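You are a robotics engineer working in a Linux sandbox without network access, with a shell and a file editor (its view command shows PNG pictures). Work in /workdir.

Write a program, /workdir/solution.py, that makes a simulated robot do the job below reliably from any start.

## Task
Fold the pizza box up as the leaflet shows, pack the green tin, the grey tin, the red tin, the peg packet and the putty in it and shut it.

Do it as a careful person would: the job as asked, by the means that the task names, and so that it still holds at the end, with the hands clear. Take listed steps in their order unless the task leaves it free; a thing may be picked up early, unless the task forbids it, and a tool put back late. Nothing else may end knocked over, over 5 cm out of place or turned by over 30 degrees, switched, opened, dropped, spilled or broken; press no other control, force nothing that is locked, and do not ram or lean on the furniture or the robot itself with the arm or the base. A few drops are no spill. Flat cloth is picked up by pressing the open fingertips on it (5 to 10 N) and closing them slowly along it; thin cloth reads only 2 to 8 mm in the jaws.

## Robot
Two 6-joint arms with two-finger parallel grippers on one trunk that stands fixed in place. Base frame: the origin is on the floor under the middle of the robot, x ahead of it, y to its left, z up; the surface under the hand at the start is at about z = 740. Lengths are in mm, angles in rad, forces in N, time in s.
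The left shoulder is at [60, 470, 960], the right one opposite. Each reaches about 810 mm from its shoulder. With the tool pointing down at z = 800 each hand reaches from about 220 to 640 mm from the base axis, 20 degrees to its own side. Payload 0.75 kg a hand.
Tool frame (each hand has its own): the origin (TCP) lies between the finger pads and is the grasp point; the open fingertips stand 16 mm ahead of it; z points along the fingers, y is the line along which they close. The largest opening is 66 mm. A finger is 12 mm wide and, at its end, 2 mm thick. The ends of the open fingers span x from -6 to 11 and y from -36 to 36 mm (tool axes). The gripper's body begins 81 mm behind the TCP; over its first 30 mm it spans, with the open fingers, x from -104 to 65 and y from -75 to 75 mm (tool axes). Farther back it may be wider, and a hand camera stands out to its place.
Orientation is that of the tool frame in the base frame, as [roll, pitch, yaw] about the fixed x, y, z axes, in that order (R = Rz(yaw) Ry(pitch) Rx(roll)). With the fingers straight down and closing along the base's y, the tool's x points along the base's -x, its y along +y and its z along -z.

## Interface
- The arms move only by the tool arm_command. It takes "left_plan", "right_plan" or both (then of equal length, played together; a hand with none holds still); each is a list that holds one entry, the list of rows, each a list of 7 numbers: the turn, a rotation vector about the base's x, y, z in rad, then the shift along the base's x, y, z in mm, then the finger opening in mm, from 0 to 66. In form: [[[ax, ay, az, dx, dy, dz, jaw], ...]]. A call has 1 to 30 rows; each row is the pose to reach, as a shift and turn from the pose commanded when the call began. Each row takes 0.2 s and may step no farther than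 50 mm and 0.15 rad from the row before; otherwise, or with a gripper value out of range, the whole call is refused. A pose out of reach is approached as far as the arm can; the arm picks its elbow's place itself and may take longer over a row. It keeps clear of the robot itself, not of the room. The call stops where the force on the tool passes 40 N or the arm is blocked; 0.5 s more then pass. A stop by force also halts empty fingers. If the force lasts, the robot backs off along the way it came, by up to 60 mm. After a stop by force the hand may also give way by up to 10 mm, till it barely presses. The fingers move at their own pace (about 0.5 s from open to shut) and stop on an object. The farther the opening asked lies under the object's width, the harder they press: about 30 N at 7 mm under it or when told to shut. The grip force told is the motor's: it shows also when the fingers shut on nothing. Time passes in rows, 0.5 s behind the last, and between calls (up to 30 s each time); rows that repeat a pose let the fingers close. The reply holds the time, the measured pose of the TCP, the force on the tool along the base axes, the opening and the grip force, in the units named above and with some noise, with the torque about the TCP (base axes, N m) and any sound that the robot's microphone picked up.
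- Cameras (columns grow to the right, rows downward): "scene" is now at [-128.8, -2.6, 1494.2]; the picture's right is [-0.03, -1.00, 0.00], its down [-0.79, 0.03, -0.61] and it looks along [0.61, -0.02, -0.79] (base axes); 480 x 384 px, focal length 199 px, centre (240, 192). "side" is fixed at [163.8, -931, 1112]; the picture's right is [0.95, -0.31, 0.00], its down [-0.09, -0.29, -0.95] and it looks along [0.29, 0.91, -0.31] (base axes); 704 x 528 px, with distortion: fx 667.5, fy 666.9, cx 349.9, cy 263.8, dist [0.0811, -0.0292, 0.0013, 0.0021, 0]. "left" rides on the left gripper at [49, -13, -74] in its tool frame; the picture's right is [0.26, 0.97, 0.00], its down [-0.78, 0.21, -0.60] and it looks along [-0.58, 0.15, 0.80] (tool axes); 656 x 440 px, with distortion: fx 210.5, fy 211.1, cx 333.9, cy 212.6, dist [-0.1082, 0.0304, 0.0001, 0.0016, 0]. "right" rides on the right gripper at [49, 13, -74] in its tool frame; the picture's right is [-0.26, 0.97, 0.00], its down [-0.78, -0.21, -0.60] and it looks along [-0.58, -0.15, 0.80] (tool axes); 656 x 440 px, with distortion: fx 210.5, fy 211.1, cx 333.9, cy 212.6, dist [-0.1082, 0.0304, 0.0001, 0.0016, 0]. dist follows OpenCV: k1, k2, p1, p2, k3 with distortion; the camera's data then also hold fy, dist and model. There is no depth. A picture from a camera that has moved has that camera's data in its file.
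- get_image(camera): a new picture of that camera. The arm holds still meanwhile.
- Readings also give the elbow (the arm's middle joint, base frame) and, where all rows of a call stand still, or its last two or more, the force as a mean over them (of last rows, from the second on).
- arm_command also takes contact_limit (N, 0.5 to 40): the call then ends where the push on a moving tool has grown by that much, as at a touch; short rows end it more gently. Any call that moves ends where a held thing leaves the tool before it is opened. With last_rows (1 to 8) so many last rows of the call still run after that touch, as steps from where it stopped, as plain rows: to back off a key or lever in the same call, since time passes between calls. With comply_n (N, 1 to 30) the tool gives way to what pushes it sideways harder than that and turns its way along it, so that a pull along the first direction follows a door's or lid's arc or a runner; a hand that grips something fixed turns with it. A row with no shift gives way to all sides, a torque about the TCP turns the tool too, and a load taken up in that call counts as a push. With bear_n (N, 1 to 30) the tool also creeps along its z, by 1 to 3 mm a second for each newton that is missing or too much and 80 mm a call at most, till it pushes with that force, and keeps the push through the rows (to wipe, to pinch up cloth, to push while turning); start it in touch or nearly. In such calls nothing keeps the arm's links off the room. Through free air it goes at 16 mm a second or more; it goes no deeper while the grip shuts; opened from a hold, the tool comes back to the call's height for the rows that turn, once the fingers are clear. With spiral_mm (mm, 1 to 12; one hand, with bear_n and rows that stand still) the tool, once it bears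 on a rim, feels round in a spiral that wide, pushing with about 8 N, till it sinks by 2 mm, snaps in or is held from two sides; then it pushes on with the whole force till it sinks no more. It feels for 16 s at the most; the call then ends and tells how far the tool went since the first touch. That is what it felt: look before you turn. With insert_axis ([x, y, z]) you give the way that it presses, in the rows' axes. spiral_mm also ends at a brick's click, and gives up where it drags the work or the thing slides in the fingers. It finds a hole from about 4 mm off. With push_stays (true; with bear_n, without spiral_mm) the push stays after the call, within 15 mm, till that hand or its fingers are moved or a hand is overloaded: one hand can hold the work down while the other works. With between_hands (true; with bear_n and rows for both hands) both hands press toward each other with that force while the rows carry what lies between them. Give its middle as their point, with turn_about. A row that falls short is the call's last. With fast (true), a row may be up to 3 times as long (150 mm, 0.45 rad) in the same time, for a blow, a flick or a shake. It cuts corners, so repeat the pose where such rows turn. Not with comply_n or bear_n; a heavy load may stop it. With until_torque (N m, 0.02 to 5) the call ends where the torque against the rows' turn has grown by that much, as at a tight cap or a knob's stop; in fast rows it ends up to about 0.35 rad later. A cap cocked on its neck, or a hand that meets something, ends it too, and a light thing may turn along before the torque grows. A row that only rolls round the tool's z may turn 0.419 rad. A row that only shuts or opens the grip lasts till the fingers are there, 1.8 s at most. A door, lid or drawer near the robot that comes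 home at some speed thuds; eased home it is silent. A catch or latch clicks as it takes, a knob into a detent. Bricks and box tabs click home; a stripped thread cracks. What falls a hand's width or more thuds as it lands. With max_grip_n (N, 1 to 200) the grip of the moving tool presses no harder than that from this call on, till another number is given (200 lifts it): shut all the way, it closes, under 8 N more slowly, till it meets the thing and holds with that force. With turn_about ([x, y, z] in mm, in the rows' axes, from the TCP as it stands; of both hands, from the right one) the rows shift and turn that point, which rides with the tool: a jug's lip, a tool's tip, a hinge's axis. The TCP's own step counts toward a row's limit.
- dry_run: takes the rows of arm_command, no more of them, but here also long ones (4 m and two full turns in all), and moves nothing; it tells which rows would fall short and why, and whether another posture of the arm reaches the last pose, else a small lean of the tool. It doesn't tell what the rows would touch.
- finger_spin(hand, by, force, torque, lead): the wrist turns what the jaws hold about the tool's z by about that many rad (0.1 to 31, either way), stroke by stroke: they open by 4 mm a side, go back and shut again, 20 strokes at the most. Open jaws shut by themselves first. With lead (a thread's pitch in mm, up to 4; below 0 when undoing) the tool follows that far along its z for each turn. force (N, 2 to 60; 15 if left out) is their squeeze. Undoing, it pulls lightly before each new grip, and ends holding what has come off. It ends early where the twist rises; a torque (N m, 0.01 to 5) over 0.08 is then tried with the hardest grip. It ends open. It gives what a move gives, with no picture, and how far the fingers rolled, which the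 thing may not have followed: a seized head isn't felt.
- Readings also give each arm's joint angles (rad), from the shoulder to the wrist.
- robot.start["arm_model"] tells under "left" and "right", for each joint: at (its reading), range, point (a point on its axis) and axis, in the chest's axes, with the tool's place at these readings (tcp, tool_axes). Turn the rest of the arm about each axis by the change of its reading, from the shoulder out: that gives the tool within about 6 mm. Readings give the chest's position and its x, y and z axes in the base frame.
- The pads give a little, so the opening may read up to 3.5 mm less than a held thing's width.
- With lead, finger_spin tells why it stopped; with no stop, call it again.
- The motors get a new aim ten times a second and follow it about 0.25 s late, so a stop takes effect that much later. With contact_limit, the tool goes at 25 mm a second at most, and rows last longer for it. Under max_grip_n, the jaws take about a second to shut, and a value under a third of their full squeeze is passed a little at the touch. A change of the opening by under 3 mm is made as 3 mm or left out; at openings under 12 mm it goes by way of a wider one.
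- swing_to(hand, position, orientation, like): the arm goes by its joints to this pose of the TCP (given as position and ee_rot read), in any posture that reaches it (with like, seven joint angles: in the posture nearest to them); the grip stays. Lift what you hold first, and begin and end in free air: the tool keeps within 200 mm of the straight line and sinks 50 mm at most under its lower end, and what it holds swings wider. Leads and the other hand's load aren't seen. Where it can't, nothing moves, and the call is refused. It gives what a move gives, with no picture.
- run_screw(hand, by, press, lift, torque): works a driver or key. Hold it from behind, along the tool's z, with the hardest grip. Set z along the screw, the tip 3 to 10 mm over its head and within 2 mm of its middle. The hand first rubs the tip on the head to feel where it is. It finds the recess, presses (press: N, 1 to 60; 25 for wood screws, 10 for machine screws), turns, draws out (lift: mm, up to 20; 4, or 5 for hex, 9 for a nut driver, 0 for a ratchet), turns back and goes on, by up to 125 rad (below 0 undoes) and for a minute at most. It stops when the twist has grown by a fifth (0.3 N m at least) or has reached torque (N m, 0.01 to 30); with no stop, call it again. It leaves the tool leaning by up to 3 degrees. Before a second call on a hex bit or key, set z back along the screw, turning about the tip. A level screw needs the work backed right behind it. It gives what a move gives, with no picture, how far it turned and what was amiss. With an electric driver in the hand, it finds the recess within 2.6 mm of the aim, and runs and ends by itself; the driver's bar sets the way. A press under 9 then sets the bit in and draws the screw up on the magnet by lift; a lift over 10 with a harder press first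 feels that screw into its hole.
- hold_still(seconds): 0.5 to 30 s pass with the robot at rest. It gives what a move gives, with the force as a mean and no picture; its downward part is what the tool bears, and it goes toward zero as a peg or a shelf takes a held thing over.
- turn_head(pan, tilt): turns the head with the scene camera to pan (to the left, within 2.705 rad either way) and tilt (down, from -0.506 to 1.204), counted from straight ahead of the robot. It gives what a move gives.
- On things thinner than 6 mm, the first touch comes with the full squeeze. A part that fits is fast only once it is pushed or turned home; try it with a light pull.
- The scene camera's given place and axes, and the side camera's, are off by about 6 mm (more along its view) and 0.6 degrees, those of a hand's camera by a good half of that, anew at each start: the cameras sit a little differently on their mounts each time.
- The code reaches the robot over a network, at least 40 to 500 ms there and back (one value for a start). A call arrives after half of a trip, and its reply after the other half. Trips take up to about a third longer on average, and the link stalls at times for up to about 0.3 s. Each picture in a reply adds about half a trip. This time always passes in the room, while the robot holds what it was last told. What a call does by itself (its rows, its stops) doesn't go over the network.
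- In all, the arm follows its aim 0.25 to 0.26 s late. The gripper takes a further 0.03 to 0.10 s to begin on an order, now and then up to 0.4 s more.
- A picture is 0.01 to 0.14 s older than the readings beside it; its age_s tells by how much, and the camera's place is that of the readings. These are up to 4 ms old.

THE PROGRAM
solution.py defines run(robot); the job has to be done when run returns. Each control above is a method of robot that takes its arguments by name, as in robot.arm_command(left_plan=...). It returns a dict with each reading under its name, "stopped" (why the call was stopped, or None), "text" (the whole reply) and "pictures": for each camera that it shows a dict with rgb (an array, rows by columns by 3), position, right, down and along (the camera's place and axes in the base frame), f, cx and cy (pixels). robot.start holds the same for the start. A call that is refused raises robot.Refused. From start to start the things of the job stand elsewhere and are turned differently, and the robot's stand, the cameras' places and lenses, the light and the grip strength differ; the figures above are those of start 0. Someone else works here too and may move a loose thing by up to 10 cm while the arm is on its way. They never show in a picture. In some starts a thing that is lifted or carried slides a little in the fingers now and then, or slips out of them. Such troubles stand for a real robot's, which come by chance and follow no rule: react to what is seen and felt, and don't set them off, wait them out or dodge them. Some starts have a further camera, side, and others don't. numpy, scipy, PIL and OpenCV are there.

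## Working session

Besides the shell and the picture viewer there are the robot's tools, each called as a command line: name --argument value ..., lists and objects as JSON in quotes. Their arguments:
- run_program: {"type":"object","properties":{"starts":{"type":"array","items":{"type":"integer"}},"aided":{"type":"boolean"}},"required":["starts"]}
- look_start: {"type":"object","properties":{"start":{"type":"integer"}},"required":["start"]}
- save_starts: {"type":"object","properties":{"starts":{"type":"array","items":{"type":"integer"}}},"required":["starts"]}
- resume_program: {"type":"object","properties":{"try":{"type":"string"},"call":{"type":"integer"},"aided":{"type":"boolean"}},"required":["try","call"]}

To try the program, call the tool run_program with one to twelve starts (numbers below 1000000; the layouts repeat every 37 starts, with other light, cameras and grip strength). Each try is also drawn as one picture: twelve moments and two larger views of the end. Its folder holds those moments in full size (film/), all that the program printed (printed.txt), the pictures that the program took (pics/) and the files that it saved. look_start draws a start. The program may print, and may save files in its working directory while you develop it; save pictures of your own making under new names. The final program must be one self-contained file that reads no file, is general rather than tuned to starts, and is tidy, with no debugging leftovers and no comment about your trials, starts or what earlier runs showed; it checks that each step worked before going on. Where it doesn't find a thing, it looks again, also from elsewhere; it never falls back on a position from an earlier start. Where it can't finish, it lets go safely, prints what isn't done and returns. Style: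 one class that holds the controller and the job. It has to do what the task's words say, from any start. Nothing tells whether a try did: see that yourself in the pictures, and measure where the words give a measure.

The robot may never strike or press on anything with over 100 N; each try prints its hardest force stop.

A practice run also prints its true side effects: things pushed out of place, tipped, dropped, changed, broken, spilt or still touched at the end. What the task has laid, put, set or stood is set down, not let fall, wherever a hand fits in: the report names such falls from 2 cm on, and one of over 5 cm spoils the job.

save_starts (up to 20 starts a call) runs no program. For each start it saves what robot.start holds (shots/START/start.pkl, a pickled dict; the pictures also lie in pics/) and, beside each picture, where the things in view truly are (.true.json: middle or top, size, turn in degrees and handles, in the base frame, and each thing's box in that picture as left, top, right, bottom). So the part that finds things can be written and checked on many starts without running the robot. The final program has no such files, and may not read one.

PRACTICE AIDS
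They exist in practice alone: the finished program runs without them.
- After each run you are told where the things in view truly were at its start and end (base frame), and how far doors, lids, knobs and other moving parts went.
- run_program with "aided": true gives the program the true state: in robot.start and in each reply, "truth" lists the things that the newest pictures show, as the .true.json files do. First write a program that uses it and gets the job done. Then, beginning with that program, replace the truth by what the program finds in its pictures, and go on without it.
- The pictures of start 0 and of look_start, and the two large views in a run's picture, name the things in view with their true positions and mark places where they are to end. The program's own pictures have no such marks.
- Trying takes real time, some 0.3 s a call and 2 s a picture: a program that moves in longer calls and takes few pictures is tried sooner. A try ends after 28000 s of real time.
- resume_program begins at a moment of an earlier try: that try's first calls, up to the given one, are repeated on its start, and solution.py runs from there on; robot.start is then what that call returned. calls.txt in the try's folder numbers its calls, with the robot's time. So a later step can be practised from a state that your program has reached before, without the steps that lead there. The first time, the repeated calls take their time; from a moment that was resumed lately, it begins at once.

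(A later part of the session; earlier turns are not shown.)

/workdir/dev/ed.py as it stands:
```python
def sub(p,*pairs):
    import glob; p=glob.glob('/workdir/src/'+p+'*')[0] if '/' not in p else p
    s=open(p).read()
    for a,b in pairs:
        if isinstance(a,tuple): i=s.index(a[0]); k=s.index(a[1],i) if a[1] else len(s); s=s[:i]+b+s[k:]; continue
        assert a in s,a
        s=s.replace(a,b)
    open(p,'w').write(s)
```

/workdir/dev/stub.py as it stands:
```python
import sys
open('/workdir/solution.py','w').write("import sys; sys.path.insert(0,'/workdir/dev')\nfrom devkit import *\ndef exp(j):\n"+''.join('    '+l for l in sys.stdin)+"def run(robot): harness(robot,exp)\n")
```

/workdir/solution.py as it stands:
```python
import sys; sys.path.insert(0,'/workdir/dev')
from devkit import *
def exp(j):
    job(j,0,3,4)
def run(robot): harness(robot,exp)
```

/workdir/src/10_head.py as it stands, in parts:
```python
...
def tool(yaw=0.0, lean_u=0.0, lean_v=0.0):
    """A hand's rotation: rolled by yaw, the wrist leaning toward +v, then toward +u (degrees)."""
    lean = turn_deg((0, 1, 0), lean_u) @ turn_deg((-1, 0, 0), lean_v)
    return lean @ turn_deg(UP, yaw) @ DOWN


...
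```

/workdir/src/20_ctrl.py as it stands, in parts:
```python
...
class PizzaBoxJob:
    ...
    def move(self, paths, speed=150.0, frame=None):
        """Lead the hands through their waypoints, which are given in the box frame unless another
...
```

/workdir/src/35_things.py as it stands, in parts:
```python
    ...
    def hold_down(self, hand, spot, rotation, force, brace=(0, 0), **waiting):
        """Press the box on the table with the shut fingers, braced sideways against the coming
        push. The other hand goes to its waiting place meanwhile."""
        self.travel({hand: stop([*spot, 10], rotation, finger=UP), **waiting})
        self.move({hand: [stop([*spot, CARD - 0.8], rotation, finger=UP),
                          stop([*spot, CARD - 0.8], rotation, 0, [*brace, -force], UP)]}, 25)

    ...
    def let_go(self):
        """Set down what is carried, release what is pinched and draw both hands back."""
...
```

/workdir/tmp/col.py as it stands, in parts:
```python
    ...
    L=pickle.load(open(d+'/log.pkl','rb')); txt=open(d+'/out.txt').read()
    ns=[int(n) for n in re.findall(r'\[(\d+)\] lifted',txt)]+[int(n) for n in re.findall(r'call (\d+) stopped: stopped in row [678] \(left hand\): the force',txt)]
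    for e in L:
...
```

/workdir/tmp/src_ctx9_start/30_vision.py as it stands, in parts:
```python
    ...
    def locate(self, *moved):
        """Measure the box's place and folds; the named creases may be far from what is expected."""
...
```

run_program --starts '[48,17,37,14,8,38]' --aided true

```text
start 48: the program ran to its end; ended at 377 s after 157 calls; force stops 1, the hardest at 40 N; side effects: none; picture: runs/067_start48/film.png
truly, at the start (base frame, mm): pizza box middle [328.0, 127.0, 741.0], turned 165.0 degrees; green tin middle [499.0, 35.0, 752.0], turned 11.0 degrees; pizza box inside top [327.0, 126.0, 743.0], turned 165.0 degrees; grey tin middle [699.0, 255.0, 752.0], turned -141.0 degrees; red tin middle [552.0, 82.0, 752.0], turned -176.0 degrees; peg packet middle [603.0, 234.0, 749.0], turned 98.0 degrees; putty middle [473.0, -82.0, 750.0], turned 82.0 degrees; anchor locker middle [507.0, 420.0, 747.0], turned -90.0 degrees; small gun middle [445.0, 446.0, 747.0], turned -90.0 degrees; small gun middle [395.0, 446.0, 747.0], turned -90.0 degrees; pizza box inner wall middle [375.0, 304.0, 741.0], turned to -0.0 degrees (shut 90.0, open 0.0); radome middle [507.0, 475.0, 751.0], turned -90.0 degrees; pizza box wall top middle [368.0, 275.0, 741.0], turned to -0.0 degrees (shut 90.0, open 0.0); small gun middle [345.0, 446.0, 747.0], turned -90.0 degrees; pizza box left front ear middle [474.0, 215.0, 741.0], turned to -0.0 degrees (shut 90.0, open 0.0); pizza box front wall middle [360.0, 246.0, 741.0], turned to -0.0 degrees (shut 90.0, open 0.0)
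truly, at the end (base frame, mm): pizza box middle [391.0, -11.0, 741.0], turned -179.0 degrees; green tin middle [573.0, 96.0, 752.0], turned 41.0 degrees; pizza box inside top [391.0, -12.0, 743.0], turned -179.0 degrees; grey tin middle [699.0, 255.0, 752.0], turned -141.0 degrees; red tin middle [568.0, 171.0, 752.0], turned -116.0 degrees; peg packet middle [603.0, 234.0, 749.0], turned 98.0 degrees; putty middle [582.0, -213.0, 750.0], turned 68.0 degrees; pizza box wall top middle [388.0, 143.0, 742.0], turned to -0.1 degrees (shut 90.0, open 0.0); pizza box front wall middle [389.0, 113.0, 742.0], turned to 0.1 degrees (shut 90.0, open 0.0); pizza box right front ear middle [289.0, 109.0, 768.0], turned to -13.4 degrees (shut 90.0, open 0.0); pizza box left front ear middle [488.0, 113.0, 768.0], turned to -11.2 degrees (shut 90.0, open 0.0); pizza box inner wall middle [388.0, 172.0, 742.0], turned to -0.0 degrees (shut 90.0, open 0.0); pizza box lid middle [394.0, -252.0, 741.0], turned to 0.0 degrees (shut 90.0, open 0.0); pizza box right side middle [298.0, -12.0, 768.0], turned to 87.6 degrees (shut 90.0, open 0.0); pizza box left side middle [484.0, -9.0, 768.0], turned to 85.8 degrees (shut 90.0, open 0.0); pizza box lid flap middle [396.0, -365.0, 742.0], turned to 0.3 degrees (shut 90.0, open 0.0)
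truly, parts that move: pizza box inner wall turns from 90 (shut) to 0 (open) degrees: -0 at the start, -0 to -0 on the way, -0 at the end; pizza box wall top turns from 90 (shut) to 0 (open) degrees: -0 at the start, -0.1 to -0 on the way, -0.1 at the end; pizza box left front ear turns from 90 (shut) to 0 (open) degrees: -0 at the start, -25.7 to -0 on the way, -11.2 at the end; pizza box front wall turns from 90 (shut) to 0 (open) degrees: -0 at the start, -0 to 0.5 on the way, 0.1 at the end; pizza box lid turns from 90 (shut) to 0 (open) degrees: 0 at the start, -0.1 to 0 on the way, 0 at the end; pizza box left lid wing turns from 90 (shut) to 0 (open) degrees: 0 at the start, 0 to 0.2 on the way, 0.2 at the end; pizza box back wall turns from 90 (shut) to 0 (open) degrees: -0 at the start, -0 to 0.1 on the way, -0 at the end; pizza box right front ear turns from 90 (shut) to 0 (open) degrees: -0 at the start, -27.9 to 0.2 on the way, -13.4 at the end

start 17: the program ran to its end; ended at 233 s after 101 calls; force stops 0; side effects: none; picture: runs/067_start17/film.png
truly, at the start (base frame, mm): pizza box middle [358.0, -39.0, 741.0], turned -179.0 degrees; green tin middle [574.0, 63.0, 752.0], turned 6.0 degrees; pizza box inside top [358.0, -41.0, 743.0], turned -179.0 degrees; grey tin middle [562.0, -160.0, 752.0], turned 89.0 degrees; red tin middle [600.0, 165.0, 752.0], turned 110.0 degrees; peg packet middle [591.0, -55.0, 749.0], turned -96.0 degrees; putty middle [576.0, -321.0, 750.0], turned 152.0 degrees; pizza box back wall middle [361.0, -163.0, 741.0], turned to -0.0 degrees (shut 90.0, open 0.0); pizza box lid middle [363.0, -281.0, 741.0], turned to 0.0 degrees (shut 90.0, open 0.0); pizza box left back ear middle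 [479.0, -159.0, 741.0], turned to 0.0 degrees (shut 90.0, open 0.0); model hull middle [385.0, 630.0, 776.0], turned -90.0 degrees; pizza box right back ear middle [243.0, -165.0, 741.0], turned to 0.0 degrees (shut 90.0, open 0.0); pizza box left lid wing middle [471.0, -282.0, 741.0], turned to 0.0 degrees (shut 90.0, open 0.0); pizza box right lid wing middle [256.0, -287.0, 741.0], turned to 0.0 degrees (shut 90.0, open 0.0); pizza box left side middle [476.0, -37.0, 741.0], turned to 0.0 degrees (shut 90.0, open 0.0); mast tower middle [507.0, 680.0, 771.0], turned -90.0 degrees
truly, at the end (base frame, mm): pizza box middle [390.0, -13.0, 742.0], turned -178.0 degrees; green tin middle [574.0, 63.0, 752.0], turned 6.0 degrees; pizza box inside top [390.0, -14.0, 743.0], turned -178.0 degrees; grey tin middle [562.0, -160.0, 752.0], turned 89.0 degrees; red tin middle [600.0, 165.0, 752.0], turned 110.0 degrees; peg packet middle [570.0, -221.0, 749.0], turned -99.0 degrees; putty middle [576.0, -321.0, 750.0], turned 152.0 degrees; pizza box wall top middle [384.0, 140.0, 742.0], turned to -0.0 degrees (shut 90.0, open 0.0); pizza box front wall middle [385.0, 111.0, 742.0], turned to 0.2 degrees (shut 90.0, open 0.0); pizza box left front ear middle [484.0, 113.0, 768.0], turned to -10.5 degrees (shut 90.0, open 0.0); pizza box inner wall middle [383.0, 170.0, 742.0], turned to -0.0 degrees (shut 90.0, open 0.0); pizza box right front ear middle [289.0, 106.0, 768.0], turned to -5.2 degrees (shut 90.0, open 0.0); pizza box lid middle [398.0, -254.0, 741.0], turned to 0.0 degrees (shut 90.0, open 0.0); pizza box left side middle [483.0, -10.0, 768.0], turned to 86.0 degrees (shut 90.0, open 0.0); pizza box right side middle [296.0, -16.0, 768.0], turned to 84.7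 degrees (shut 90.0, open 0.0); pizza box lid flap middle [402.0, -367.0, 742.0], turned to 0.2 degrees (shut 90.0, open 0.0)
truly, parts that move: pizza box back wall turns from 90 (shut) to 0 (open) degrees: -0 at the start, -0 to 0.1 on the way, -0 at the end; pizza box lid turns from 90 (shut) to 0 (open) degrees: 0 at the start, 0 to 0 on the way, 0 at the end; pizza box left back ear turns from 90 (shut) to 0 (open) degrees: 0 at the start, -24.4 to 0.1 on the way, -10.5 at the end; pizza box right back ear turns from 90 (shut) to 0 (open) degrees: 0 at the start, -17 to 0.2 on the way, -5.2 at the end; pizza box left lid wing turns from 90 (shut) to 0 (open) degrees: 0 at the start, 0 to 0.2 on the way, 0.1 at the end; pizza box right lid wing turns from 90 (shut) to 0 (open) degrees: 0 at the start, 0 to 0.2 on the way, 0.2 at the end; pizza box left side turns from 90 (shut) to 0 (open) degrees: 0 at the start, 0 to 145.1 on the way, 86 at the end; pizza box front wall turns from 90 (shut) to 0 (open) degrees: -0 at the start, -0 to 0.6 on the way, 0.2 at the end

start 37: the program ran to its end; ended at 356 s after 143 calls; force stops 1, the hardest at 40 N; side effects: none; picture: runs/067_start37/film.png
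truly, at the start (base frame, mm): pizza box middle [353.0, -59.0, 741.0], turned -172.0 degrees; green tin middle [560.0, 147.0, 752.0], turned 104.0 degrees; pizza box inside top [353.0, -61.0, 743.0], turned -172.0 degrees; grey tin middle [652.0, 121.0, 752.0], turned -80.0 degrees; red tin middle [567.0, -24.0, 752.0], turned -116.0 degrees; peg packet middle [599.0, -389.0, 749.0], turned 126.0 degrees; putty middle [553.0, -154.0, 750.0], turned -105.0 degrees; pizza box back wall middle [369.0, -182.0, 741.0], turned to -0.0 degrees (shut 90.0, open 0.0); pizza box lid middle [384.0, -299.0, 741.0], turned to 0.0 degrees (shut 90.0, open 0.0); pizza box wall top middle [333.0, 92.0, 741.0], turned to -0.0 degrees (shut 90.0, open 0.0); pizza box front wall middle [336.0, 63.0, 741.0], turned to -0.0 degrees (shut 90.0, open 0.0); pizza box inner wall middle [329.0, 122.0, 741.0], turned to -0.0 degrees (shut 90.0, open 0.0); pizza box right back ear middle [252.0, -196.0, 741.0], turned to 0.0 degrees (shut 90.0, open 0.0); pizza box right lid wing middle [278.0, -316.0, 741.0], turned to 0.0 degrees (shut 90.0, open 0.0); pizza box left front ear middle [454.0, 78.0, 741.0], turned to -0.0 degrees (shut 90.0, open 0.0); pizza box left lid wing middle [492.0, -288.0, 741.0], turned to 0.0 degrees (shut 90.0, open 0.0)
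truly, at the end (base frame, mm): pizza box middle [397.0, -16.0, 741.0], turned -176.0 degrees; green tin middle [560.0, 147.0, 752.0], turned 104.0 degrees; pizza box inside top [397.0, -18.0, 743.0], turned -176.0 degrees; grey tin middle [652.0, 121.0, 752.0], turned -80.0 degrees; red tin middle [594.0, -279.0, 752.0], turned -149.0 degrees; peg packet middle [599.0, -389.0, 749.0], turned 126.0 degrees; putty middle [587.0, -187.0, 750.0], turned -88.0 degrees; pizza box wall top middle [387.0, 136.0, 742.0], turned to -0.1 degrees (shut 90.0, open 0.0); pizza box left front ear middle [488.0, 112.0, 768.0], turned to -10.6 degrees (shut 90.0, open 0.0); pizza box front wall middle [389.0, 107.0, 742.0], turned to 0.1 degrees (shut 90.0, open 0.0); pizza box inner wall middle [386.0, 166.0, 742.0], turned to -0.0 degrees (shut 90.0, open 0.0); pizza box right front ear middle [291.0, 99.0, 768.0], turned to -11.1 degrees (shut 90.0, open 0.0); pizza box left side middle [490.0, -11.0, 768.0], turned to 85.5 degrees (shut 90.0, open 0.0); pizza box lid middle [412.0, -257.0, 741.0], turned to -0.0 degrees (shut 90.0, open 0.0); pizza box right side middle [304.0, -22.0, 768.0], turned to 86.4 degrees (shut 90.0, open 0.0); pizza box lid flap middle [419.0, -370.0, 742.0], turned to 0.3 degrees (shut 90.0, open 0.0)
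truly, parts that move: pizza box back wall turns from 90 (shut) to 0 (open) degrees: -0 at the start, -0 to 0.1 on the way, 0 at the end; pizza box lid turns from 90 (shut) to 0 (open) degrees: 0 at the start, 0 to 0 on the way, -0 at the end; pizza box wall top turns from 90 (shut) to 0 (open) degrees: -0 at the start, -0.1 to -0 on the way, -0.1 at the end; pizza box front wall turns from 90 (shut) to 0 (open) degrees: -0 at the start, -0 to 0.9 on the way, 0.1 at the end; pizza box inner wall turns from 90 (shut) to 0 (open) degrees: -0 at the start, -0 to -0 on the way, -0 at the end; pizza box right back ear turns from 90 (shut) to 0 (open) degrees: 0 at the start, -24.8 to 0.1 on the way, -11.1 at the end; pizza box right lid wing turns from 90 (shut) to 0 (open) degrees: 0 at the start, 0 to 0.2 on the way, 0.2 at the end; pizza box left front ear turns from 90 (shut) to 0 (open) degrees: -0 at the start, -24.7 to -0 on the way, -10.6 at the end

start 14: the program ran to its end; ended at 338 s after 151 calls; force stops 0; side effects: none; picture: runs/067_start14/film.png
truly, at the start (base frame, mm): pizza box middle [378.0, 170.0, 741.0], turned 163.0 degrees; green tin middle [574.0, 114.0, 752.0], turned 24.0 degrees; pizza box inside top [378.0, 169.0, 743.0], turned 163.0 degrees; grey tin middle [693.0, 249.0, 752.0], turned 9.0 degrees; red tin middle [511.0, -119.0, 752.0], turned 59.0 degrees; peg packet middle [537.0, -22.0, 749.0], turned 119.0 degrees; putty middle [579.0, -140.0, 750.0], turned -73.0 degrees; pizza box front wall middle [415.0, 288.0, 741.0], turned to -0.0 degrees (shut 90.0, open 0.0); pizza box right side middle [266.0, 206.0, 741.0], turned to 0.0 degrees (shut 90.0, open 0.0); pizza box left side middle [491.0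, 135.0, 741.0], turned to 0.0 degrees (shut 90.0, open 0.0); pizza box wall top middle [424.0, 316.0, 741.0], turned to 0.0 degrees (shut 90.0, open 0.0); pizza box back wall middle [342.0, 53.0, 741.0], turned to -0.0 degrees (shut 90.0, open 0.0); pizza box right front ear middle [302.0, 322.0, 741.0], turned to -0.0 degrees (shut 90.0, open 0.0); pizza box left front ear middle [528.0, 252.0, 741.0], turned to -0.0 degrees (shut 90.0, open 0.0); pizza box inner wall middle [433.0, 344.0, 741.0], turned to 0.0 degrees (shut 90.0, open 0.0); pizza box right back ear middle [229.0, 89.0, 741.0], turned to 0.0 degrees (shut 90.0, open 0.0)
truly, at the end (base frame, mm): pizza box middle [403.0, -5.0, 741.0], turned 178.0 degrees; green tin middle [574.0, 114.0, 752.0], turned 24.0 degrees; pizza box inside top [403.0, -7.0, 743.0], turned 178.0 degrees; grey tin middle [693.0, 249.0, 752.0], turned 9.0 degrees; red tin middle [571.0, -239.0, 752.0], turned 29.0 degrees; peg packet middle [571.0, -315.0, 749.0], turned 90.0 degrees; putty middle [579.0, -140.0, 750.0], turned -73.0 degrees; pizza box right front ear middle [309.0, 120.0, 768.0], turned to -6.9 degrees (shut 90.0, open 0.0); pizza box front wall middle [406.0, 118.0, 742.0], turned to 0.1 degrees (shut 90.0, open 0.0); pizza box wall top middle [407.0, 148.0, 742.0], turned to -0.1 degrees (shut 90.0, open 0.0); pizza box inner wall middle [408.0, 178.0, 742.0], turned to -0.0 degrees (shut 90.0, open 0.0); pizza box left front ear middle [505.0, 114.0, 768.0], turned to -12.0 degrees (shut 90.0, open 0.0); pizza box right side middle [309.0, -2.0, 768.0], turned to 85.1 degrees (shut 90.0, open 0.0); pizza box left side middle [496.0, -8.0, 768.0], turned to 86.5 degrees (shut 90.0, open 0.0); pizza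 box lid middle [396.0, -246.0, 741.0], turned to -0.0 degrees (shut 90.0, open 0.0); pizza box lid flap middle [393.0, -359.0, 742.0], turned to 0.3 degrees (shut 90.0, open 0.0)
truly, parts that move: pizza box front wall turns from 90 (shut) to 0 (open) degrees: -0 at the start, -0 to 0.2 on the way, 0.1 at the end; pizza box right side turns from 90 (shut) to 0 (open) degrees: 0 at the start, 0 to 143 on the way, 85.1 at the end; pizza box left side turns from 90 (shut) to 0 (open) degrees: 0 at the start, 0 to 146 on the way, 86.5 at the end; pizza box wall top turns from 90 (shut) to 0 (open) degrees: 0 at the start, -0.1 to 0 on the way, -0.1 at the end; pizza box back wall turns from 90 (shut) to 0 (open) degrees: -0 at the start, -0 to 0.1 on the way, 0 at the end; pizza box right front ear turns from 90 (shut) to 0 (open) degrees: -0 at the start, -18.8 to -0 on the way, -6.9 at the end; pizza box left front ear turns from 90 (shut) to 0 (open) degrees: -0 at the start, -27 to -0 on the way, -12 at the end; pizza box inner wall turns from 90 (shut) to 0 (open) degrees: 0 at the start, 0 to 0 on the way, -0 at the end

start 8: the program ran to its end; ended at 357 s after 165 calls; force stops 2, the hardest at 40 N; side effects: none; picture: runs/067_start8/film.png
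truly, at the start (base frame, mm): pizza box middle [307.0, -32.0, 741.0], turned -175.0 degrees; green tin middle [512.0, 142.0, 752.0], turned 95.0 degrees; pizza box inside top [307.0, -34.0, 743.0], turned -175.0 degrees; grey tin middle [590.0, 99.0, 752.0], turned 70.0 degrees; red tin middle [550.0, 37.0, 752.0], turned -116.0 degrees; peg packet middle [568.0, -86.0, 749.0], turned 172.0 degrees; putty middle [561.0, -206.0, 750.0], turned -53.0 degrees; pizza box back wall middle [319.0, -155.0, 741.0], turned to -0.0 degrees (shut 90.0, open 0.0); pizza box left back ear middle [436.0, -143.0, 741.0], turned to 0.0 degrees (shut 90.0, open 0.0); pizza box lid middle [330.0, -273.0, 741.0], turned to 0.0 degrees (shut 90.0, open 0.0); pizza box left lid wing middle [438.0, -266.0, 741.0], turned to 0.0 degrees (shut 90.0, open 0.0); pizza box left side middle [424.0, -21.0, 741.0], turned to 0.0 degrees (shut 90.0, open 0.0); pizza box wall top middle [292.0, 120.0, 741.0], turned to -0.0 degrees (shut 90.0, open 0.0); pizza box inner wall middle [289.0, 149.0, 741.0], turned to -0.0 degrees (shut 90.0, open 0.0); pizza box front wall middle [295.0, 90.0, 741.0], turned to -0.0 degrees (shut 90.0, open 0.0); pizza box right lid wing middle [223.0, -286.0, 741.0], turned to 0.0 degrees (shut 90.0, open 0.0)
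truly, at the end (base frame, mm): pizza box middle [391.0, -12.0, 741.0], turned -176.0 degrees; green tin middle [513.0, 192.0, 752.0], turned 125.0 degrees; pizza box inside top [391.0, -14.0, 743.0], turned -176.0 degrees; grey tin middle [590.0, 99.0, 752.0], turned 70.0 degrees; red tin middle [564.0, 185.0, 752.0], turned -86.0 degrees; peg packet middle [591.0, -330.0, 749.0], turned 53.0 degrees; putty middle [608.0, -194.0, 750.0], turned -81.0 degrees; pizza box wall top middle [379.0, 140.0, 742.0], turned to -0.1 degrees (shut 90.0, open 0.0); pizza box front wall middle [382.0, 110.0, 742.0], turned to 0.1 degrees (shut 90.0, open 0.0); pizza box left front ear middle [481.0, 117.0, 767.0], turned to -11.5 degrees (shut 90.0, open 0.0); pizza box inner wall middle [377.0, 170.0, 742.0], turned to -0.0 degrees (shut 90.0, open 0.0); pizza box right front ear middle [283.0, 101.0, 768.0], turned to -12.7 degrees (shut 90.0, open 0.0); pizza box lid middle [409.0, -253.0, 742.0], turned to -0.0 degrees (shut 90.0, open 0.0); pizza box left side middle [484.0, -5.0, 768.0], turned to 85.3 degrees (shut 90.0, open 0.0); pizza box right side middle [298.0, -19.0, 768.0], turned to 87.0 degrees (shut 90.0, open 0.0); pizza box lid flap middle [418.0, -366.0, 742.0], turned to 0.3 degrees (shut 90.0, open 0.0)
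truly, parts that move: pizza box back wall turns from 90 (shut) to 0 (open) degrees: -0 at the start, -0 to 0.1 on the way, 0 at the end; pizza box left back ear turns from 90 (shut) to 0 (open) degrees: 0 at the start, -25.9 to 0.1 on the way, -11.5 at the end; pizza box lid turns from 90 (shut) to 0 (open) degrees: 0 at the start, -0.1 to 0 on the way, -0 at the end; pizza box left lid wing turns from 90 (shut) to 0 (open) degrees: 0 at the start, 0 to 0.3 on the way, 0.3 at the end; pizza box left side turns from 90 (shut) to 0 (open) degrees: 0 at the start, 0 to 145.6 on the way, 85.3 at the end; pizza box wall top turns from 90 (shut) to 0 (open) degrees: -0 at the start, -0.1 to -0 on the way, -0.1 at the end; pizza box inner wall turns from 90 (shut) to 0 (open) degrees: -0 at the start, -0 to -0 on the way, -0 at the end; pizza box front wall turns from 90 (shut) to 0 (open) degrees: -0 at the start, -0 to 0.9 on the way, 0.1 at the end

start 38: the program ran to its end; ended at 250 s after 114 calls; force stops 0; side effects: none; picture: runs/067_start38/film.png
truly, at the start (base frame, mm): pizza box middle [308.0, 9.0, 741.0], turned 180.0 degrees; green tin middle [674.0, 145.0, 752.0], turned -70.0 degrees; pizza box inside top [308.0, 7.0, 743.0], turned 180.0 degrees; grey tin middle [573.0, 90.0, 752.0], turned 92.0 degrees; red tin middle [562.0, -20.0, 752.0], turned -136.0 degrees; peg packet middle [550.0, -162.0, 749.0], turned 4.0 degrees; putty middle [532.0, -234.0, 750.0], turned -14.0 degrees; model hull middle [385.0, 630.0, 776.0], turned -90.0 degrees; mast tower middle [507.0, 680.0, 771.0], turned -90.0 degrees; bridge middle [507.0, 760.0, 759.0], turned -90.0 degrees; pizza box back wall middle [308.0, -114.0, 741.0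], turned to -0.0 degrees (shut 90.0, open 0.0); mast platform middle [507.0, 605.0, 750.0], turned -90.0 degrees; pizza box lid middle [308.0, -232.0, 741.0], turned to 0.0 degrees (shut 90.0, open 0.0); pizza box left back ear middle [426.0, -113.0, 741.0], turned to 0.0 degrees (shut 90.0, open 0.0); mast middle [507.0, 538.0, 761.0], turned -90.0 degrees; pizza box right back ear middle [190.0, -113.0, 741.0], turned to 0.0 degrees (shut 90.0, open 0.0)
truly, at the end (base frame, mm): pizza box middle [389.0, -9.0, 741.0], turned -179.0 degrees; green tin middle [674.0, 145.0, 752.0], turned -70.0 degrees; pizza box inside top [389.0, -11.0, 743.0], turned -179.0 degrees; grey tin middle [573.0, 90.0, 752.0], turned 92.0 degrees; red tin middle [524.0, 188.0, 752.0], turned -105.0 degrees; peg packet middle [570.0, -191.0, 749.0], turned -89.0 degrees; putty middle [568.0, -281.0, 750.0], turned -60.0 degrees; pizza box front wall middle [385.0, 114.0, 742.0], turned to 0.1 degrees (shut 90.0, open 0.0); pizza box left front ear middle [484.0, 116.0, 768.0], turned to -10.4 degrees (shut 90.0, open 0.0); pizza box wall top middle [385.0, 144.0, 742.0], turned to -0.1 degrees (shut 90.0, open 0.0); pizza box right front ear middle [290.0, 111.0, 768.0], turned to -1.2 degrees (shut 90.0, open 0.0); pizza box inner wall middle [384.0, 174.0, 742.0], turned to -0.0 degrees (shut 90.0, open 0.0); pizza box left side middle [482.0, -7.0, 768.0], turned to 85.8 degrees (shut 90.0, open 0.0); pizza box right side middle [294.0, -11.0, 768.0], turned to 83.5 degrees (shut 90.0, open 0.0); pizza box lid middle [395.0, -250.0, 742.0], turned to -0.0 degrees (shut 90.0, open 0.0); pizza box lid flap middle [398.0, -364.0, 742.0], turned to 0.4 degrees (shut 90.0, open 0.0)
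truly, parts that move: pizza box back wall turns from 90 (shut) to 0 (open) degrees: -0 at the start, -0 to 0.1 on the way, 0 at the end; pizza box lid turns from 90 (shut) to 0 (open) degrees: 0 at the start, 0 to 0 on the way, -0 at the end; pizza box left back ear turns from 90 (shut) to 0 (open) degrees: 0 at the start, -24.3 to 0 on the way, -10.4 at the end; pizza box right back ear turns from 90 (shut) to 0 (open) degrees: 0 at the start, -11.7 to 0.1 on the way, -1.2 at the end; pizza box left lid wing turns from 90 (shut) to 0 (open) degrees: 0 at the start, 0 to 0.4 on the way, 0.4 at the end; pizza box front wall turns from 90 (shut) to 0 (open) degrees: -0 at the start, -0 to 0.1 on the way, 0.1 at the end; pizza box wall top turns from 90 (shut) to 0 (open) degrees: -0 at the start, -0.1 to -0 on the way, -0.1 at the end; pizza box inner wall turns from 90 (shut) to 0 (open) degrees: -0 at the start, -0 to -0 on the way, -0 at the end
```

```bash
cd /workdir && for d in runs/067_*; do echo $d; sed -n '/STEP 2/,$p' $d/out.txt | grep -E "lifted|!!|Trouble|\] 135|fit" | sed -E 's/stopped: stopped//; s/\(the readings.*//; s/\] 135 .*\|/] 135/' | cut -c1-190; done
```

```text
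runs/067_start14
[108] lifted R [103.8 -15.4  31.1] e[-0.7 -4.4 -0.9] g66 f[21  1 -1] L [-28.4  21.2   6. ] e[ 0.  -2.1  1.5] g0 f[-4 -4 29] | FS=29 box=400 -9 741 y-3 t0
[116] 135 FBE=-27 FFE=-27 FS=146 box=400 -9 741 y-3 t0
[122] fit 0.85 [400.7  -6.3  -2.8] err [0.9 0.1 0.3] FS=88(87) FFE=0(-12)
[127] lifted R [-38.2 -30.1  40.3] e[ 66.3 -19.    8.3] g64 f[ 0  0 -3] L [30.8 23.6  6.1] e[2.3 0.3 1.7] g0 f[ 8 -2 28] | FBE=-12 FFE=-12 FS=87 box=403 -7 741 y-2 t0
Trouble with the near side: the fingertip slid off the near side
[133] fit 0.85 [402.4  -4.3  -1.9] err [0.5 0.1 0.2] NS=-1(0) FFE=0(-12)
[137] lifted R [-103.5  -10.4   32.3] e[1.  0.6 0.3] g66 f[-21  -4   0] L [32.1 24.4  5.6] e[3.6 1.1 1.1] g0 f[10 -1 25] | NS=29 box=404 -5 741 y-2 t0
[145] 135 NBE=-19 NFE=-19 NS=143 box=402 -5 741 y-2 t0
[150] fit 0.80 [403.4  -2.2  -1.3] err [0.6 0.2 0.7] NS=87(85) NFE=0(-7) FFE=0(-12)
runs/067_start17
[69] lifted R [102.3 -14.4  34.3] e[-2.1 -3.4  2.3] g66 f[22  2 -1] L [-29.9  21.7   5.3] e[-1.4 -1.6  0.8] g0 f[-3 -3 27] | FS=32 box=386 -15 741 y1 t0 front=0.6
[77] 135 FBE=-24 FFE=-24 FS=145 front=0
[82] fit 0.83 [390.5 -15.3   0.5] err [ 0.3  0.7 -0.8] FS=87(86) FFE=0(-11)
[87] lifted R [-102.5  -13.3   28.5] e[ 2.  -2.3 -3.5] g66 f[-19  -4  -2] L [33.1 25.2  5.2] e[4.7 1.9 0.7] g0 f[ 8  1 24] | FFE=-10 FS=86 NS=25 box=391 -14 741 y2 t0
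[95] 135 NBE=-17 NFE=-17 NS=142
[100] fit 0.80 [393.2 -12.1   2. ] err [ 0.1  0.8 -0.4] NFE=0(-5) FFE=0(-10) NS=86(85)
runs/067_start37
[89] lifted R [101.7 -13.1  34.1] e[-2.8 -2.1  2. ] g66 f[21  2  1] L [-29.8  22.4   4.9] e[-1.3 -0.9  0.5] g0 f[-4 -2 27] | FS=33 box=389 -17 741 y1 t0
[97] 135 FBE=-25 FFE=-25 FS=145
[102] fit 0.87 [389.9 -15.5   0.7] err [0.5 1.4 0.1] FFE=0(-11) FS=88(86)
  !! call 107  in row 9 (left hand): the force on the tool passed its limit at 40 N 
Trouble with the near side: stopped in row 9 (left hand): the force on the tool passed its limit at 40 N 
[115] fit 0.85 [403.7 -13.7   3.1] err [0.3 0.4 0.6] FFE=0(-11)
[119] lifted R [-94.2 -16.   30.4] e[10.3 -5.  -1.6] g66 f[-18  -4  -1] L [35.2 28.6  4.7] e[6.8 5.3 0.3] g0 f[12 -2 22] | FFE=-11 FS=86 NS=27 box=416 -12 741 y6 t0 front=0.9
Trouble with the near side: the fingertip slid off the near side
[125] fit 0.82 [415.7  -9.7   6. ] err [0.1 1.4 0.4] FFE=0(-11)
[131] fit 0.85 [397.4 -14.6   3.5] err [-0.1  0.4  0.9] FFE=0(-11)
[137] 135 NBE=-25 NFE=-25 NS=145 box=397 -16 741 y4 t0
[142] fit 0.81 [396.8 -14.4   3.6] err [0.4 0.6 0.1] FFE=0(-11) NFE=0(-11) NS=88(86)
runs/067_start38
[82] lifted R [102.2 -14.9  35. ] e[-2.3 -3.9  2.9] g66 f[22  2  1] L [-30.1  23.5   4.9] e[-1.7  0.2  0.5] g0 f[-6  0 29] | FS=33 box=382 -12 741 y0 t0
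[90] 135 FBE=-24 FFE=-24 FS=145
[95] fit 0.87 [388.1  -9.6  -0.3] err [ 0.3 -0.1 -0.4] FFE=0(-10) FS=88(86)
[100] lifted R [-100.6  -11.3   30.6] e[ 3.9 -0.3 -1.4] g66 f[-20  -4  -2] L [34.  28.2  4.9] e[5.6 4.9 0.4] g0 f[11 -3 24] | FFE=-10 FS=86 NS=27 box=390 -9 741 y1 t0
[108] 135 NBE=-12 NFE=-12 NS=140 box=388 -9 741 y1 t0
[113] fit 0.85 [393.8  -6.3   1.5] err [0.  0.2 0.5] FFE=0(-10) NS=85(84)
runs/067_start48
[90] lifted R [103.1 -15.3  34. ] e[-1.3 -4.3  2. ] g66 f[24  2  1] L [-28.4  22.5   4.8] e[ 0.  -0.8  0.4] g0 f[-4 -3 26] | FS=32 box=388 -9 741 y-1 t0
[98] 135 FBE=-26 FFE=-26 FS=146 box=389 -9 741 y-1 t0
[103] fit 0.83 [396.1 -10.4  -1.5] err [ 1.   0.1 -0.1] FFE=0(-11) FS=88(86)
  !! call 108  in row 8 (left hand): the force on the tool passed its limit at 40 N 
Trouble with the near side: stopped in row 8 (left hand): the force on the tool passed its limit at 40 N 
[116] fit 0.84 [406.3  -9.4   0.8] err [0.2 0.2 0.2] FFE=0(-11)
[120] lifted R [-97.  -14.4  29.8] e[ 7.5 -3.3 -2.3] g66 f[-19  -3  -3] L [34.7 27.7  5.3] e[6.3 4.4 0.8] g0 f[ 6  0 21] | FFE=-11 FS=86 NS=25 box=409 -6 741 y3 t0 front=1
[128] 135 NBE=-6 NFE=-6 NS=138 box=409 -5 741 y3 t0 front=0
[133] fit 0.84 [415.4  -6.2   3.2] err [0.2 0.4 0.6] FFE=0(-11) NS=83(82)
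Trouble with the near side: the near side stands at only 83 degrees
[139] fit 0.84 [415.3  -6.2   3.2] err [0.1 0.4 0.6] FFE=0(-11) NS=83(82)
[145] fit 0.83 [397.8 -11.6   0.6] err [ 0.7 -0.1  0. ] FFE=0(-11)
[151] 135 NBE=-28 NFE=-28 NS=147
[156] fit 0.78 [396.9 -11.1   0.7] err [-0.2  0.5  0.1] FFE=0(-11) NFE=0(-13) NS=89(88)
[156] fit 0.73 [397.  -11.1   0.6] err [-0.2  0.5  0.1] FFE=0(-11) NFE=0(-13) NS=-55(88)
[156] fit 0.74 [396.9 -11.1   0.6] err [-0.2  0.5  0.1] FFE=0(-11) NFE=0(-13) NS=-55(88)
[156] fit 0.78 [396.9 -11.    0.7] err [-0.2  0.5  0.1] FFE=0(-11) NFE=0(-13) NS=89(88)
[156] fit 0.78 [396.9 -11.    0.7] err [-0.2  0.5  0.1] FFE=0(-11) NFE=0(-13) NS=89(88)
[156] fit 0.74 [397.  -11.    0.6] err [-0.2  0.5  0.1] FFE=0(-11) NFE=0(-13) NS=-55(88)
[156] fit 0.78 [396.9 -11.1   0.7] err [-0.2  0.4  0.1] FFE=0(-11) NFE=0(-13) NS=89(88)
[156] fit 0.78 [396.9 -11.1   0.7] err [-0.2  0.4  0.1] FFE=0(-11) NFE=0(-13) NS=89(88)
[156] fit 0.71 [397.  -11.1   0.6] err [-0.2  0.5  0.1] FFE=0(-11) NFE=0(-13) NS=-39(88)
[156] fit 0.74 [396.2 -10.8   0.8] err [-0.9  0.7  0.3] FFE=0(-11) NFE=0(-13) NS=90(88)
[156] fit 0.78 [396.9 -11.1   0.7] err [-0.2  0.5  0.1] FFE=0(-11) NFE=0(-13) NS=89(88)
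[156] fit 0.74 [396.9 -11.1   0.7] err [-0.2  0.5  0.1] FFE=0(-11) NFE=0(-13) NS=-55(88)
[156] fit 0.71 [397.  -11.1   0.6] err [-0.1  0.5  0.1] FFE=0(-11) NFE=0(-13) NS=-39(88)
[156] fit 0.78 [396.9 -11.1   0.7] err [-0.2  0.5  0.1] FFE=0(-11) NFE=0(-13) NS=89(88)
[156] fit 0.78 [396.9 -11.1   0.7] err [-0.2  0.5  0.1] FFE=0(-11) NFE=0(-13) NS=89(88)
[156] fit 0.62 [396.9 -11.1   0.7] err [-0.2  0.5  0.1] FFE=0(-11) NFE=0(-13) NS=116(88)
[156] fit 0.78 [396.9 -11.1   0.7] err [-0.2  0.5  0.1] FFE=0(-11) NFE=0(-13) NS=89(88)
[156] fit 0.71 [396.9 -11.1   0.7] err [-0.2  0.5  0.1] FFE=0(-11) NFE=0(-13) NS=-39(88)
[156] fit 0.71 [397.  -11.1   0.6] err [-0.1  0.5  0.1] FFE=0(-11) NFE=0(-13) NS=-39(88)
[156] fit 0.70 [397.  -11.1   0.6] err [-0.1  0.5  0.1] FFE=0(-11) NFE=0(-13) NS=-43(88)
[156] fit 0.73 [397.  -11.1   0.6] err [-0.1  0.5  0.1] FFE=0(-11) NFE=0(-13) NS=-55(88)
runs/067_start8
[93] lifted R [102.3 -14.1  35.7] e[-2.2 -3.   3.6] g66 f[22  2  0] L [-28.8  23.3   5.6] e[-0.4 -0.   1.2] g0 f[-6  0 28] | FS=32 box=380 -14 741 y2 t0
[101] 135 FBE=-26 FFE=-26 FS=146
[106] fit 0.87 [391.6 -16.5   1.4] err [ 0.7 -0.3 -0.8] FS=88(87) FFE=0(-12)
  !! call 111  in row 8 (left hand): the force on the tool passed its limit at 40 N 
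Trouble with the near side: stopped in row 8 (left hand): the force on the tool passed its limit at 40 N 
[119] fit 0.84 [403.6 -15.4   3.6] err [ 0.7  0.7 -0.5] FFE=0(-12)
  !! call 123  in row 7 (left hand): the force on the tool passed its limit at 40 N 
Trouble with the near side: stopped in row 7 (left hand): the force on the tool passed its limit at 40 N 
[131] fit 0.85 [419.2 -13.1   6.1] err [ 0.4 -0.  -0.1] FFE=0(-12)
[137] fit 0.87 [399.  -13.5   2. ] err [ 1.2  0.6 -0.2] FFE=0(-12)
[141] lifted R [-88.1 -18.1  30.6] e[16.4 -7.1 -1.4] g66 f[-16  -3  -4] L [40.1 30.1  5.6] e[11.6  6.8  1.2] g0 f[ 9  1 18] | NS=26 box=406 -8 741 y7 t0 front=0.9
Trouble with the near side: the fingertip slid off the near side
[147] fit 0.85 [430.9 -10.6   9.9] err [ 1.1  0.4 -0.3] FFE=0(-12)
[153] fit 0.87 [401.5 -13.4   3.9] err [ 0.7  0.7 -0.3] FFE=0(-12)
[159] 135 NBE=-27 NFE=-27 NS=146 box=391 -12 741 y4 t0
[164] fit 0.81 [401.4 -13.4   4. ] err [ 0.5 -0.3 -0.2] FFE=0(-12) NFE=0(-13) NS=89(87)
```

```bash
cd /workdir && ./py <<'E'
from ed import sub
sub('40',('''        self.hold_down("left", (-28 * s, 28), tool(-90, -10 * s, 28), 25, (6 * s, 0), right=arc(62, 0, sink=-8))
''','''        force, brace = (25, 6) if s > 0 else (27, -10)
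        self.hold_down("left", (-28, 28), tool(-90, -10 * s, 28), force, (brace, 0), right=arc(62, 0, sink=-8))
'''),("27, (7 * s, 0), right=arc(62, start","27, (9 * s, 0), right=arc(62, start"))
E
realpath runs/067_start8/ck_2.pkl > dev/resume.txt; grep "CHECKPOINT 2 " runs/067_*/out.txt
python3 dev/stub.py <<'E'
job(j,3,3,3)
E
```

```text
runs/067_start14/out.txt:CHECKPOINT 2 call 123 t 254.6 real 357
runs/067_start17/out.txt:CHECKPOINT 2 call 83 t 175.2 real 273
runs/067_start37/out.txt:CHECKPOINT 2 call 103 t 245.3 real 353
runs/067_start38/out.txt:CHECKPOINT 2 call 96 t 192.6 real 300
runs/067_start48/out.txt:CHECKPOINT 2 call 104 t 224.3 real 308
runs/067_start8/out.txt:CHECKPOINT 2 call 107 t 222.3 real 339
```

resume_program --try "067_start8" --call 107 --aided true

```text
start 8: the program ran to its end; ended at 300 s after 30 calls; force stops 1, the hardest at 40 N; side effects: none; picture: runs/068_start8/film.png
truly, at the start (base frame, mm): pizza box middle [307.0, -32.0, 741.0], turned -175.0 degrees; green tin middle [512.0, 142.0, 752.0], turned 95.0 degrees; pizza box inside top [307.0, -34.0, 743.0], turned -175.0 degrees; grey tin middle [590.0, 99.0, 752.0], turned 70.0 degrees; red tin middle [550.0, 37.0, 752.0], turned -116.0 degrees; peg packet middle [568.0, -86.0, 749.0], turned 172.0 degrees; putty middle [561.0, -206.0, 750.0], turned -53.0 degrees; pizza box back wall middle [319.0, -155.0, 741.0], turned to -0.0 degrees (shut 90.0, open 0.0); pizza box left back ear middle [436.0, -143.0, 741.0], turned to 0.0 degrees (shut 90.0, open 0.0); pizza box lid middle [330.0, -273.0, 741.0], turned to 0.0 degrees (shut 90.0, open 0.0); pizza box left lid wing middle [438.0, -266.0, 741.0], turned to 0.0 degrees (shut 90.0,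 open 0.0); pizza box left side middle [424.0, -21.0, 741.0], turned to 0.0 degrees (shut 90.0, open 0.0); pizza box wall top middle [292.0, 120.0, 741.0], turned to -0.0 degrees (shut 90.0, open 0.0); pizza box inner wall middle [289.0, 149.0, 741.0], turned to -0.0 degrees (shut 90.0, open 0.0); pizza box front wall middle [295.0, 90.0, 741.0], turned to -0.0 degrees (shut 90.0, open 0.0); pizza box right lid wing middle [223.0, -286.0, 741.0], turned to 0.0 degrees (shut 90.0, open 0.0)
truly, at the end (base frame, mm): pizza box middle [390.0, -12.0, 741.0], turned -175.0 degrees; green tin middle [513.0, 192.0, 752.0], turned 125.0 degrees; pizza box inside top [390.0, -14.0, 743.0], turned -175.0 degrees; grey tin middle [590.0, 99.0, 752.0], turned 70.0 degrees; red tin middle [564.0, 185.0, 752.0], turned -86.0 degrees; peg packet middle [566.0, -325.0, 749.0], turned 88.0 degrees; putty middle [562.0, -206.0, 750.0], turned -54.0 degrees; pizza box wall top middle [376.0, 141.0, 742.0], turned to -0.0 degrees (shut 90.0, open 0.0); pizza box front wall middle [379.0, 111.0, 742.0], turned to 0.1 degrees (shut 90.0, open 0.0); pizza box left front ear middle [478.0, 118.0, 768.0], turned to -11.5 degrees (shut 90.0, open 0.0); pizza box inner wall middle [374.0, 170.0, 742.0], turned to -0.0 degrees (shut 90.0, open 0.0); pizza box right front ear middle [282.0, 101.0, 768.0], turned to -7.6 degrees (shut 90.0, open 0.0); pizza box left side middle [483.0, -4.0, 768.0], turned to 86.0 degrees (shut 90.0, open 0.0); pizza box lid middle [411.0, -252.0, 741.0], turned to -0.0 degrees (shut 90.0, open 0.0); pizza box right side middle [296.0, -20.0, 768.0], turned to 85.2 degrees (shut 90.0, open 0.0); pizza box lid flap middle [421.0, -365.0, 742.0], turned to 0.3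 degrees (shut 90.0, open 0.0)
truly, parts that move: pizza box back wall turns from 90 (shut) to 0 (open) degrees: -0 at the start, -0 to 0.1 on the way, 0 at the end; pizza box left back ear turns from 90 (shut) to 0 (open) degrees: 0 at the start, -25.9 to 0.1 on the way, -11.5 at the end; pizza box lid turns from 90 (shut) to 0 (open) degrees: 0 at the start, 0 to 0 on the way, -0 at the end; pizza box left lid wing turns from 90 (shut) to 0 (open) degrees: 0 at the start, 0 to 0.3 on the way, 0.3 at the end; pizza box left side turns from 90 (shut) to 0 (open) degrees: 0 at the start, 0 to 145.6 on the way, 86 at the end; pizza box wall top turns from 90 (shut) to 0 (open) degrees: -0 at the start, -0 to -0 on the way, -0 at the end; pizza box inner wall turns from 90 (shut) to 0 (open) degrees: -0 at the start, -0 to -0 on the way, -0 at the end; pizza box front wall turns from 90 (shut) to 0 (open) degrees: -0 at the start, -0 to 0.3 on the way, 0.1 at the end
```

```bash
cd /workdir && ./o | cut -c1-200
```

```text
== /workdir/runs/068_start8
== STEP 3 the near side
  !! call 111 stopped: stopped in row 7 (left hand): the force on the tool passed its limit at 40 N (the readings are from after the stop); the commanded pose is now the measured one
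Trouble with the near side: stopped in row 7 (left hand): the force on the tool passed its limit at 40 N (the readings are from after the stop); the commanded pose is now the measured one
[119] fit 0.87 [396.9 -16.    2.4] err [ 1.   0.1 -0.8] FFE=0(-12)
[123] lifted R [-102.8  -11.6   30.1] e[ 1.7 -0.5 -1.9] g66 f[-20  -3  -2] L [-23.4  26.5   5.6] e[4.2 3.2 1.1] g0 f[ 9  1 24] | FFE=-11 FS=86 NS=25 box=391 -11 741 y5 t0
[129] 75 R [-85.2  -9.2  44. ] e[-11.6   1.8  -4.4] g66 f[-10  -6   4] | NS=58 box=390 -12 741 y5 t0
[131] 135 L [-3.4 31.9  5.2] e[-0.7  0.3  1.3] g0 f[ 8  2 27] R [-42.6  -9.1  32. ] e[-1.8  4.   1.9] g37 f[-10  -4  12] | NBE=-19 NFE=-19 NS=143
[136] fit 0.79 [400.3 -12.9   4.8] err [ 0.5  0.3 -0.4] FFE=0(-12) NFE=0(-8) NS=87(85)
CHECKPOINT 3 call 137 t 300.4 real 119
FINISHED
real 119
```

```bash
cd /workdir && python3 dev/stub.py <<'E'
s=-1; arc=partial(j.on_side,s)
j.hold_down("left", (-28, 28), tool(-90, -10 * s, 28), 27, (-10, 0), right=arc(62, 0, sink=-8))
j.move({"right": [arc(62, 0, 0, -2), arc(53, 0, 2, -2.5), arc(53, 0, 7, -2.5)]}, 20); j.dbg('met','right','left')
for w in ((0,14,-1.5),(0,20,-1),(3.3,20,1.7),(6.7,20,4.3),(10,20,7),(20,19,9.5),(31,18,9.5)):
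    j.move({"right":[arc(52,*w)]},45); j.dbg(str(w),'right','left')
E
```

```text
(no output)
```

resume_program --try "067_start8" --call 107 --aided true

```text
start 8: the program ran to its end; ended at 238 s after 10 calls; force stops 0; side effects: pz box is still touched; pz box right side is still touched; picture: runs/069_start8/film.png
truly, at the start (base frame, mm): pizza box middle [307.0, -32.0, 741.0], turned -175.0 degrees; green tin middle [512.0, 142.0, 752.0], turned 95.0 degrees; pizza box inside top [307.0, -34.0, 743.0], turned -175.0 degrees; grey tin middle [590.0, 99.0, 752.0], turned 70.0 degrees; red tin middle [550.0, 37.0, 752.0], turned -116.0 degrees; peg packet middle [568.0, -86.0, 749.0], turned 172.0 degrees; putty middle [561.0, -206.0, 750.0], turned -53.0 degrees; pizza box back wall middle [319.0, -155.0, 741.0], turned to -0.0 degrees (shut 90.0, open 0.0); pizza box left back ear middle [436.0, -143.0, 741.0], turned to 0.0 degrees (shut 90.0, open 0.0); pizza box lid middle [330.0, -273.0, 741.0], turned to 0.0 degrees (shut 90.0, open 0.0); pizza box left lid wing middle [438.0, -266.0, 741.0], turned to 0.0 degrees (shut 90.0, open 0.0); pizza box left side middle [424.0, -21.0, 741.0], turned to 0.0 degrees (shut 90.0, open 0.0); pizza box wall top middle [292.0, 120.0, 741.0], turned to -0.0 degrees (shut 90.0, open 0.0); pizza box inner wall middle [289.0, 149.0, 741.0], turned to -0.0 degrees (shut 90.0, open 0.0); pizza box front wall middle [295.0, 90.0, 741.0], turned to -0.0 degrees (shut 90.0, open 0.0); pizza box right lid wing middle [223.0, -286.0, 741.0], turned to 0.0 degrees (shut 90.0, open 0.0)
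truly, at the end (base frame, mm): pizza box middle [382.0, -14.0, 741.0], turned -177.0 degrees; green tin middle [513.0, 192.0, 752.0], turned 125.0 degrees; pizza box inside top [382.0, -16.0, 743.0], turned -177.0 degrees; grey tin middle [590.0, 99.0, 752.0], turned 70.0 degrees; red tin middle [564.0, 185.0, 752.0], turned -86.0 degrees; peg packet middle [564.0, -325.0, 749.0], turned 91.0 degrees; putty middle [561.0, -206.0, 750.0], turned -53.0 degrees; pizza box right side middle [266.0, -19.0, 753.0], turned to 24.8 degrees (shut 90.0, open 0.0); pizza box front wall middle [376.0, 109.0, 742.0], turned to 0.0 degrees (shut 90.0, open 0.0); pizza box right back ear middle [272.0, -142.0, 753.0], turned to 0.1 degrees (shut 90.0, open 0.0); pizza box left side middle [475.0, -10.0, 768.0], turned to 86.5 degrees (shut 90.0, open 0.0); pizza box wall top middle [375.0, 139.0, 742.0], turned to 0.0 degrees (shut 90.0, open 0.0); pizza box right front ear middle [261.0, 103.0, 753.0], turned to 0.0 degrees (shut 90.0, open 0.0); pizza box left front ear middle [475.0, 112.0, 768.0], turned to -11.6 degrees (shut 90.0, open 0.0); pizza box back wall middle [388.0, -137.0, 741.0], turned to 0.1 degrees (shut 90.0, open 0.0); pizza box inner wall middle [373.0, 168.0, 742.0], turned to -0.0 degrees (shut 90.0, open 0.0)
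truly, parts that move: pizza box back wall turns from 90 (shut) to 0 (open) degrees: -0 at the start, -0 to 0.1 on the way, 0.1 at the end; pizza box left back ear turns from 90 (shut) to 0 (open) degrees: 0 at the start, 0 to 0 on the way, 0 at the end; pizza box lid turns from 90 (shut) to 0 (open) degrees: 0 at the start, 0 to 0 on the way, -0 at the end; pizza box left lid wing turns from 90 (shut) to 0 (open) degrees: 0 at the start, 0 to 0 on the way, 0 at the end; pizza box left side turns from 90 (shut) to 0 (open) degrees: 0 at the start, 0 to 86.6 on the way, 86.5 at the end; pizza box wall top turns from 90 (shut) to 0 (open) degrees: -0 at the start, -0 to -0 on the way, 0 at the end; pizza box inner wall turns from 90 (shut) to 0 (open) degrees: -0 at the start, -0 to -0 on the way, -0 at the end; pizza box front wall turns from 90 (shut) to 0 (open) degrees: -0 at the start, -0 to -0 on the way, 0 at the end
```

```bash
cd /workdir && ./o | cut -c1-220
```

```text
== /workdir/runs/069_start8
[110] met R [-114.5   -9.6    8.5] e[-1.6  1.4  3.2] g66 f[-8 -4  1] L [-27.5  24.3   5.6] e[0.1 1.  1.2] g0 f[11  0 28] | FFE=-12 FS=87 box=380 -15 741 y2 t0
[111] (0, 14, -1.5) R [-114.3  -10.     8. ] e[-2.4  1.1  2.7] g66 f[-16  -4   1] L [-27.4  24.3   5.6] e[0.2 1.  1.2] g0 f[13 -2 28] |
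[112] (0, 20, -1) R [-113.8   -9.5    8.1] e[-1.9  1.5  2.8] g66 f[-20  -5   1] L [-27.   24.6   5.5] e[0.6 1.3 1.1] g0 f[11  0 29] |
[113] (3.3, 20, 1.7) R [-113.1  -10.4    7.9] e[-1.3  0.7 -0.3] g66 f[-21  -1  -2] L [-26.9  24.4   5.7] e[0.7 1.1 1.3] g0 f[12 -1 28] | box=381 -15 741 y2 t0
[114] (6.7, 20, 4.3) R [-112.5  -10.6    8.3] e[-0.9  0.4 -3.1] g66 f[-20  -2  -5] L [-26.5  24.6   5.7] e[1.1 1.3 1.3] g0 f[13  0 28] | NS=0.7 box=381 -14 741 y2 t0
[115] (10, 20, 7) R [-112.2  -10.3   10.9] e[-1.   0.7 -3.3] g66 f[-21  -2  -5] L [-26.   24.9   5.7] e[1.5 1.6 1.3] g0 f[12 -1 29] | NS=3.4 box=382 -14 741 y3 t0
[116] (20, 19, 9.5) R [-110.7  -10.6   19.6] e[-1.9  0.4 -3.4] g66 f[-22  -3  -5] L [-25.9  25.    5.7] e[1.6 1.7 1.3] g0 f[12  0 28] | NS=13
[117] (31, 18, 9.5) R [-107.4  -10.7   29.7] e[-2.9  0.3 -2.3] g66 f[-22  -5  -1] L [-25.8  25.    5.7] e[1.7 1.7 1.3] g0 f[12 -1 28] | NS=25
real 31
```

```bash
cd /workdir && python3 dev/stub.py <<'E'
s=-1; arc=partial(j.on_side,s)
j.hold_down("left", (-28, 28), tool(-90, -10 * s, 28), 27, (-10, 0), right=arc(62, 0, sink=-8))
j.move({"right": [arc(62, 0, 0, -2), arc(53, 0, 2, -2.5), arc(53, 0, 7, -2.5)]}, 20); j.dbg('met','right','left')
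def cyc(tag,ways,speed):
    try:
        for w in ways: j.move({"right":[arc(52,*x) for x in w]},speed)
        j.dbg(tag,'right','left')
        j.move({"right":[arc(52,5,12,2),arc(53,0,7,-2.5)]},20)
    except Setback:
        print(tag,'STOP'); j.let_go(); j.locate()
        j.hold_down("left", (-28, 28), tool(-90, -10 * s, 28), 27, (-10, 0), right=arc(62, 0, sink=-8))
        j.move({"right": [arc(62, 0, 0, -2), arc(53, 0, 2, -2.5), arc(53, 0, 7, -2.5)]}, 20)
for k in range(3):
    cyc('slow',[[(0,20,-1)],[(12,20,7)]],6)
    cyc('split',[[(0,20,-1)],[(12,20,7)]],45)
    cyc('fast',[[(0,20,-1),(12,20,7)]],45)
    cyc('light slow',[[(0,14,-1)],[(12,14,7)]],6)
E
```

```text
(no output)
```

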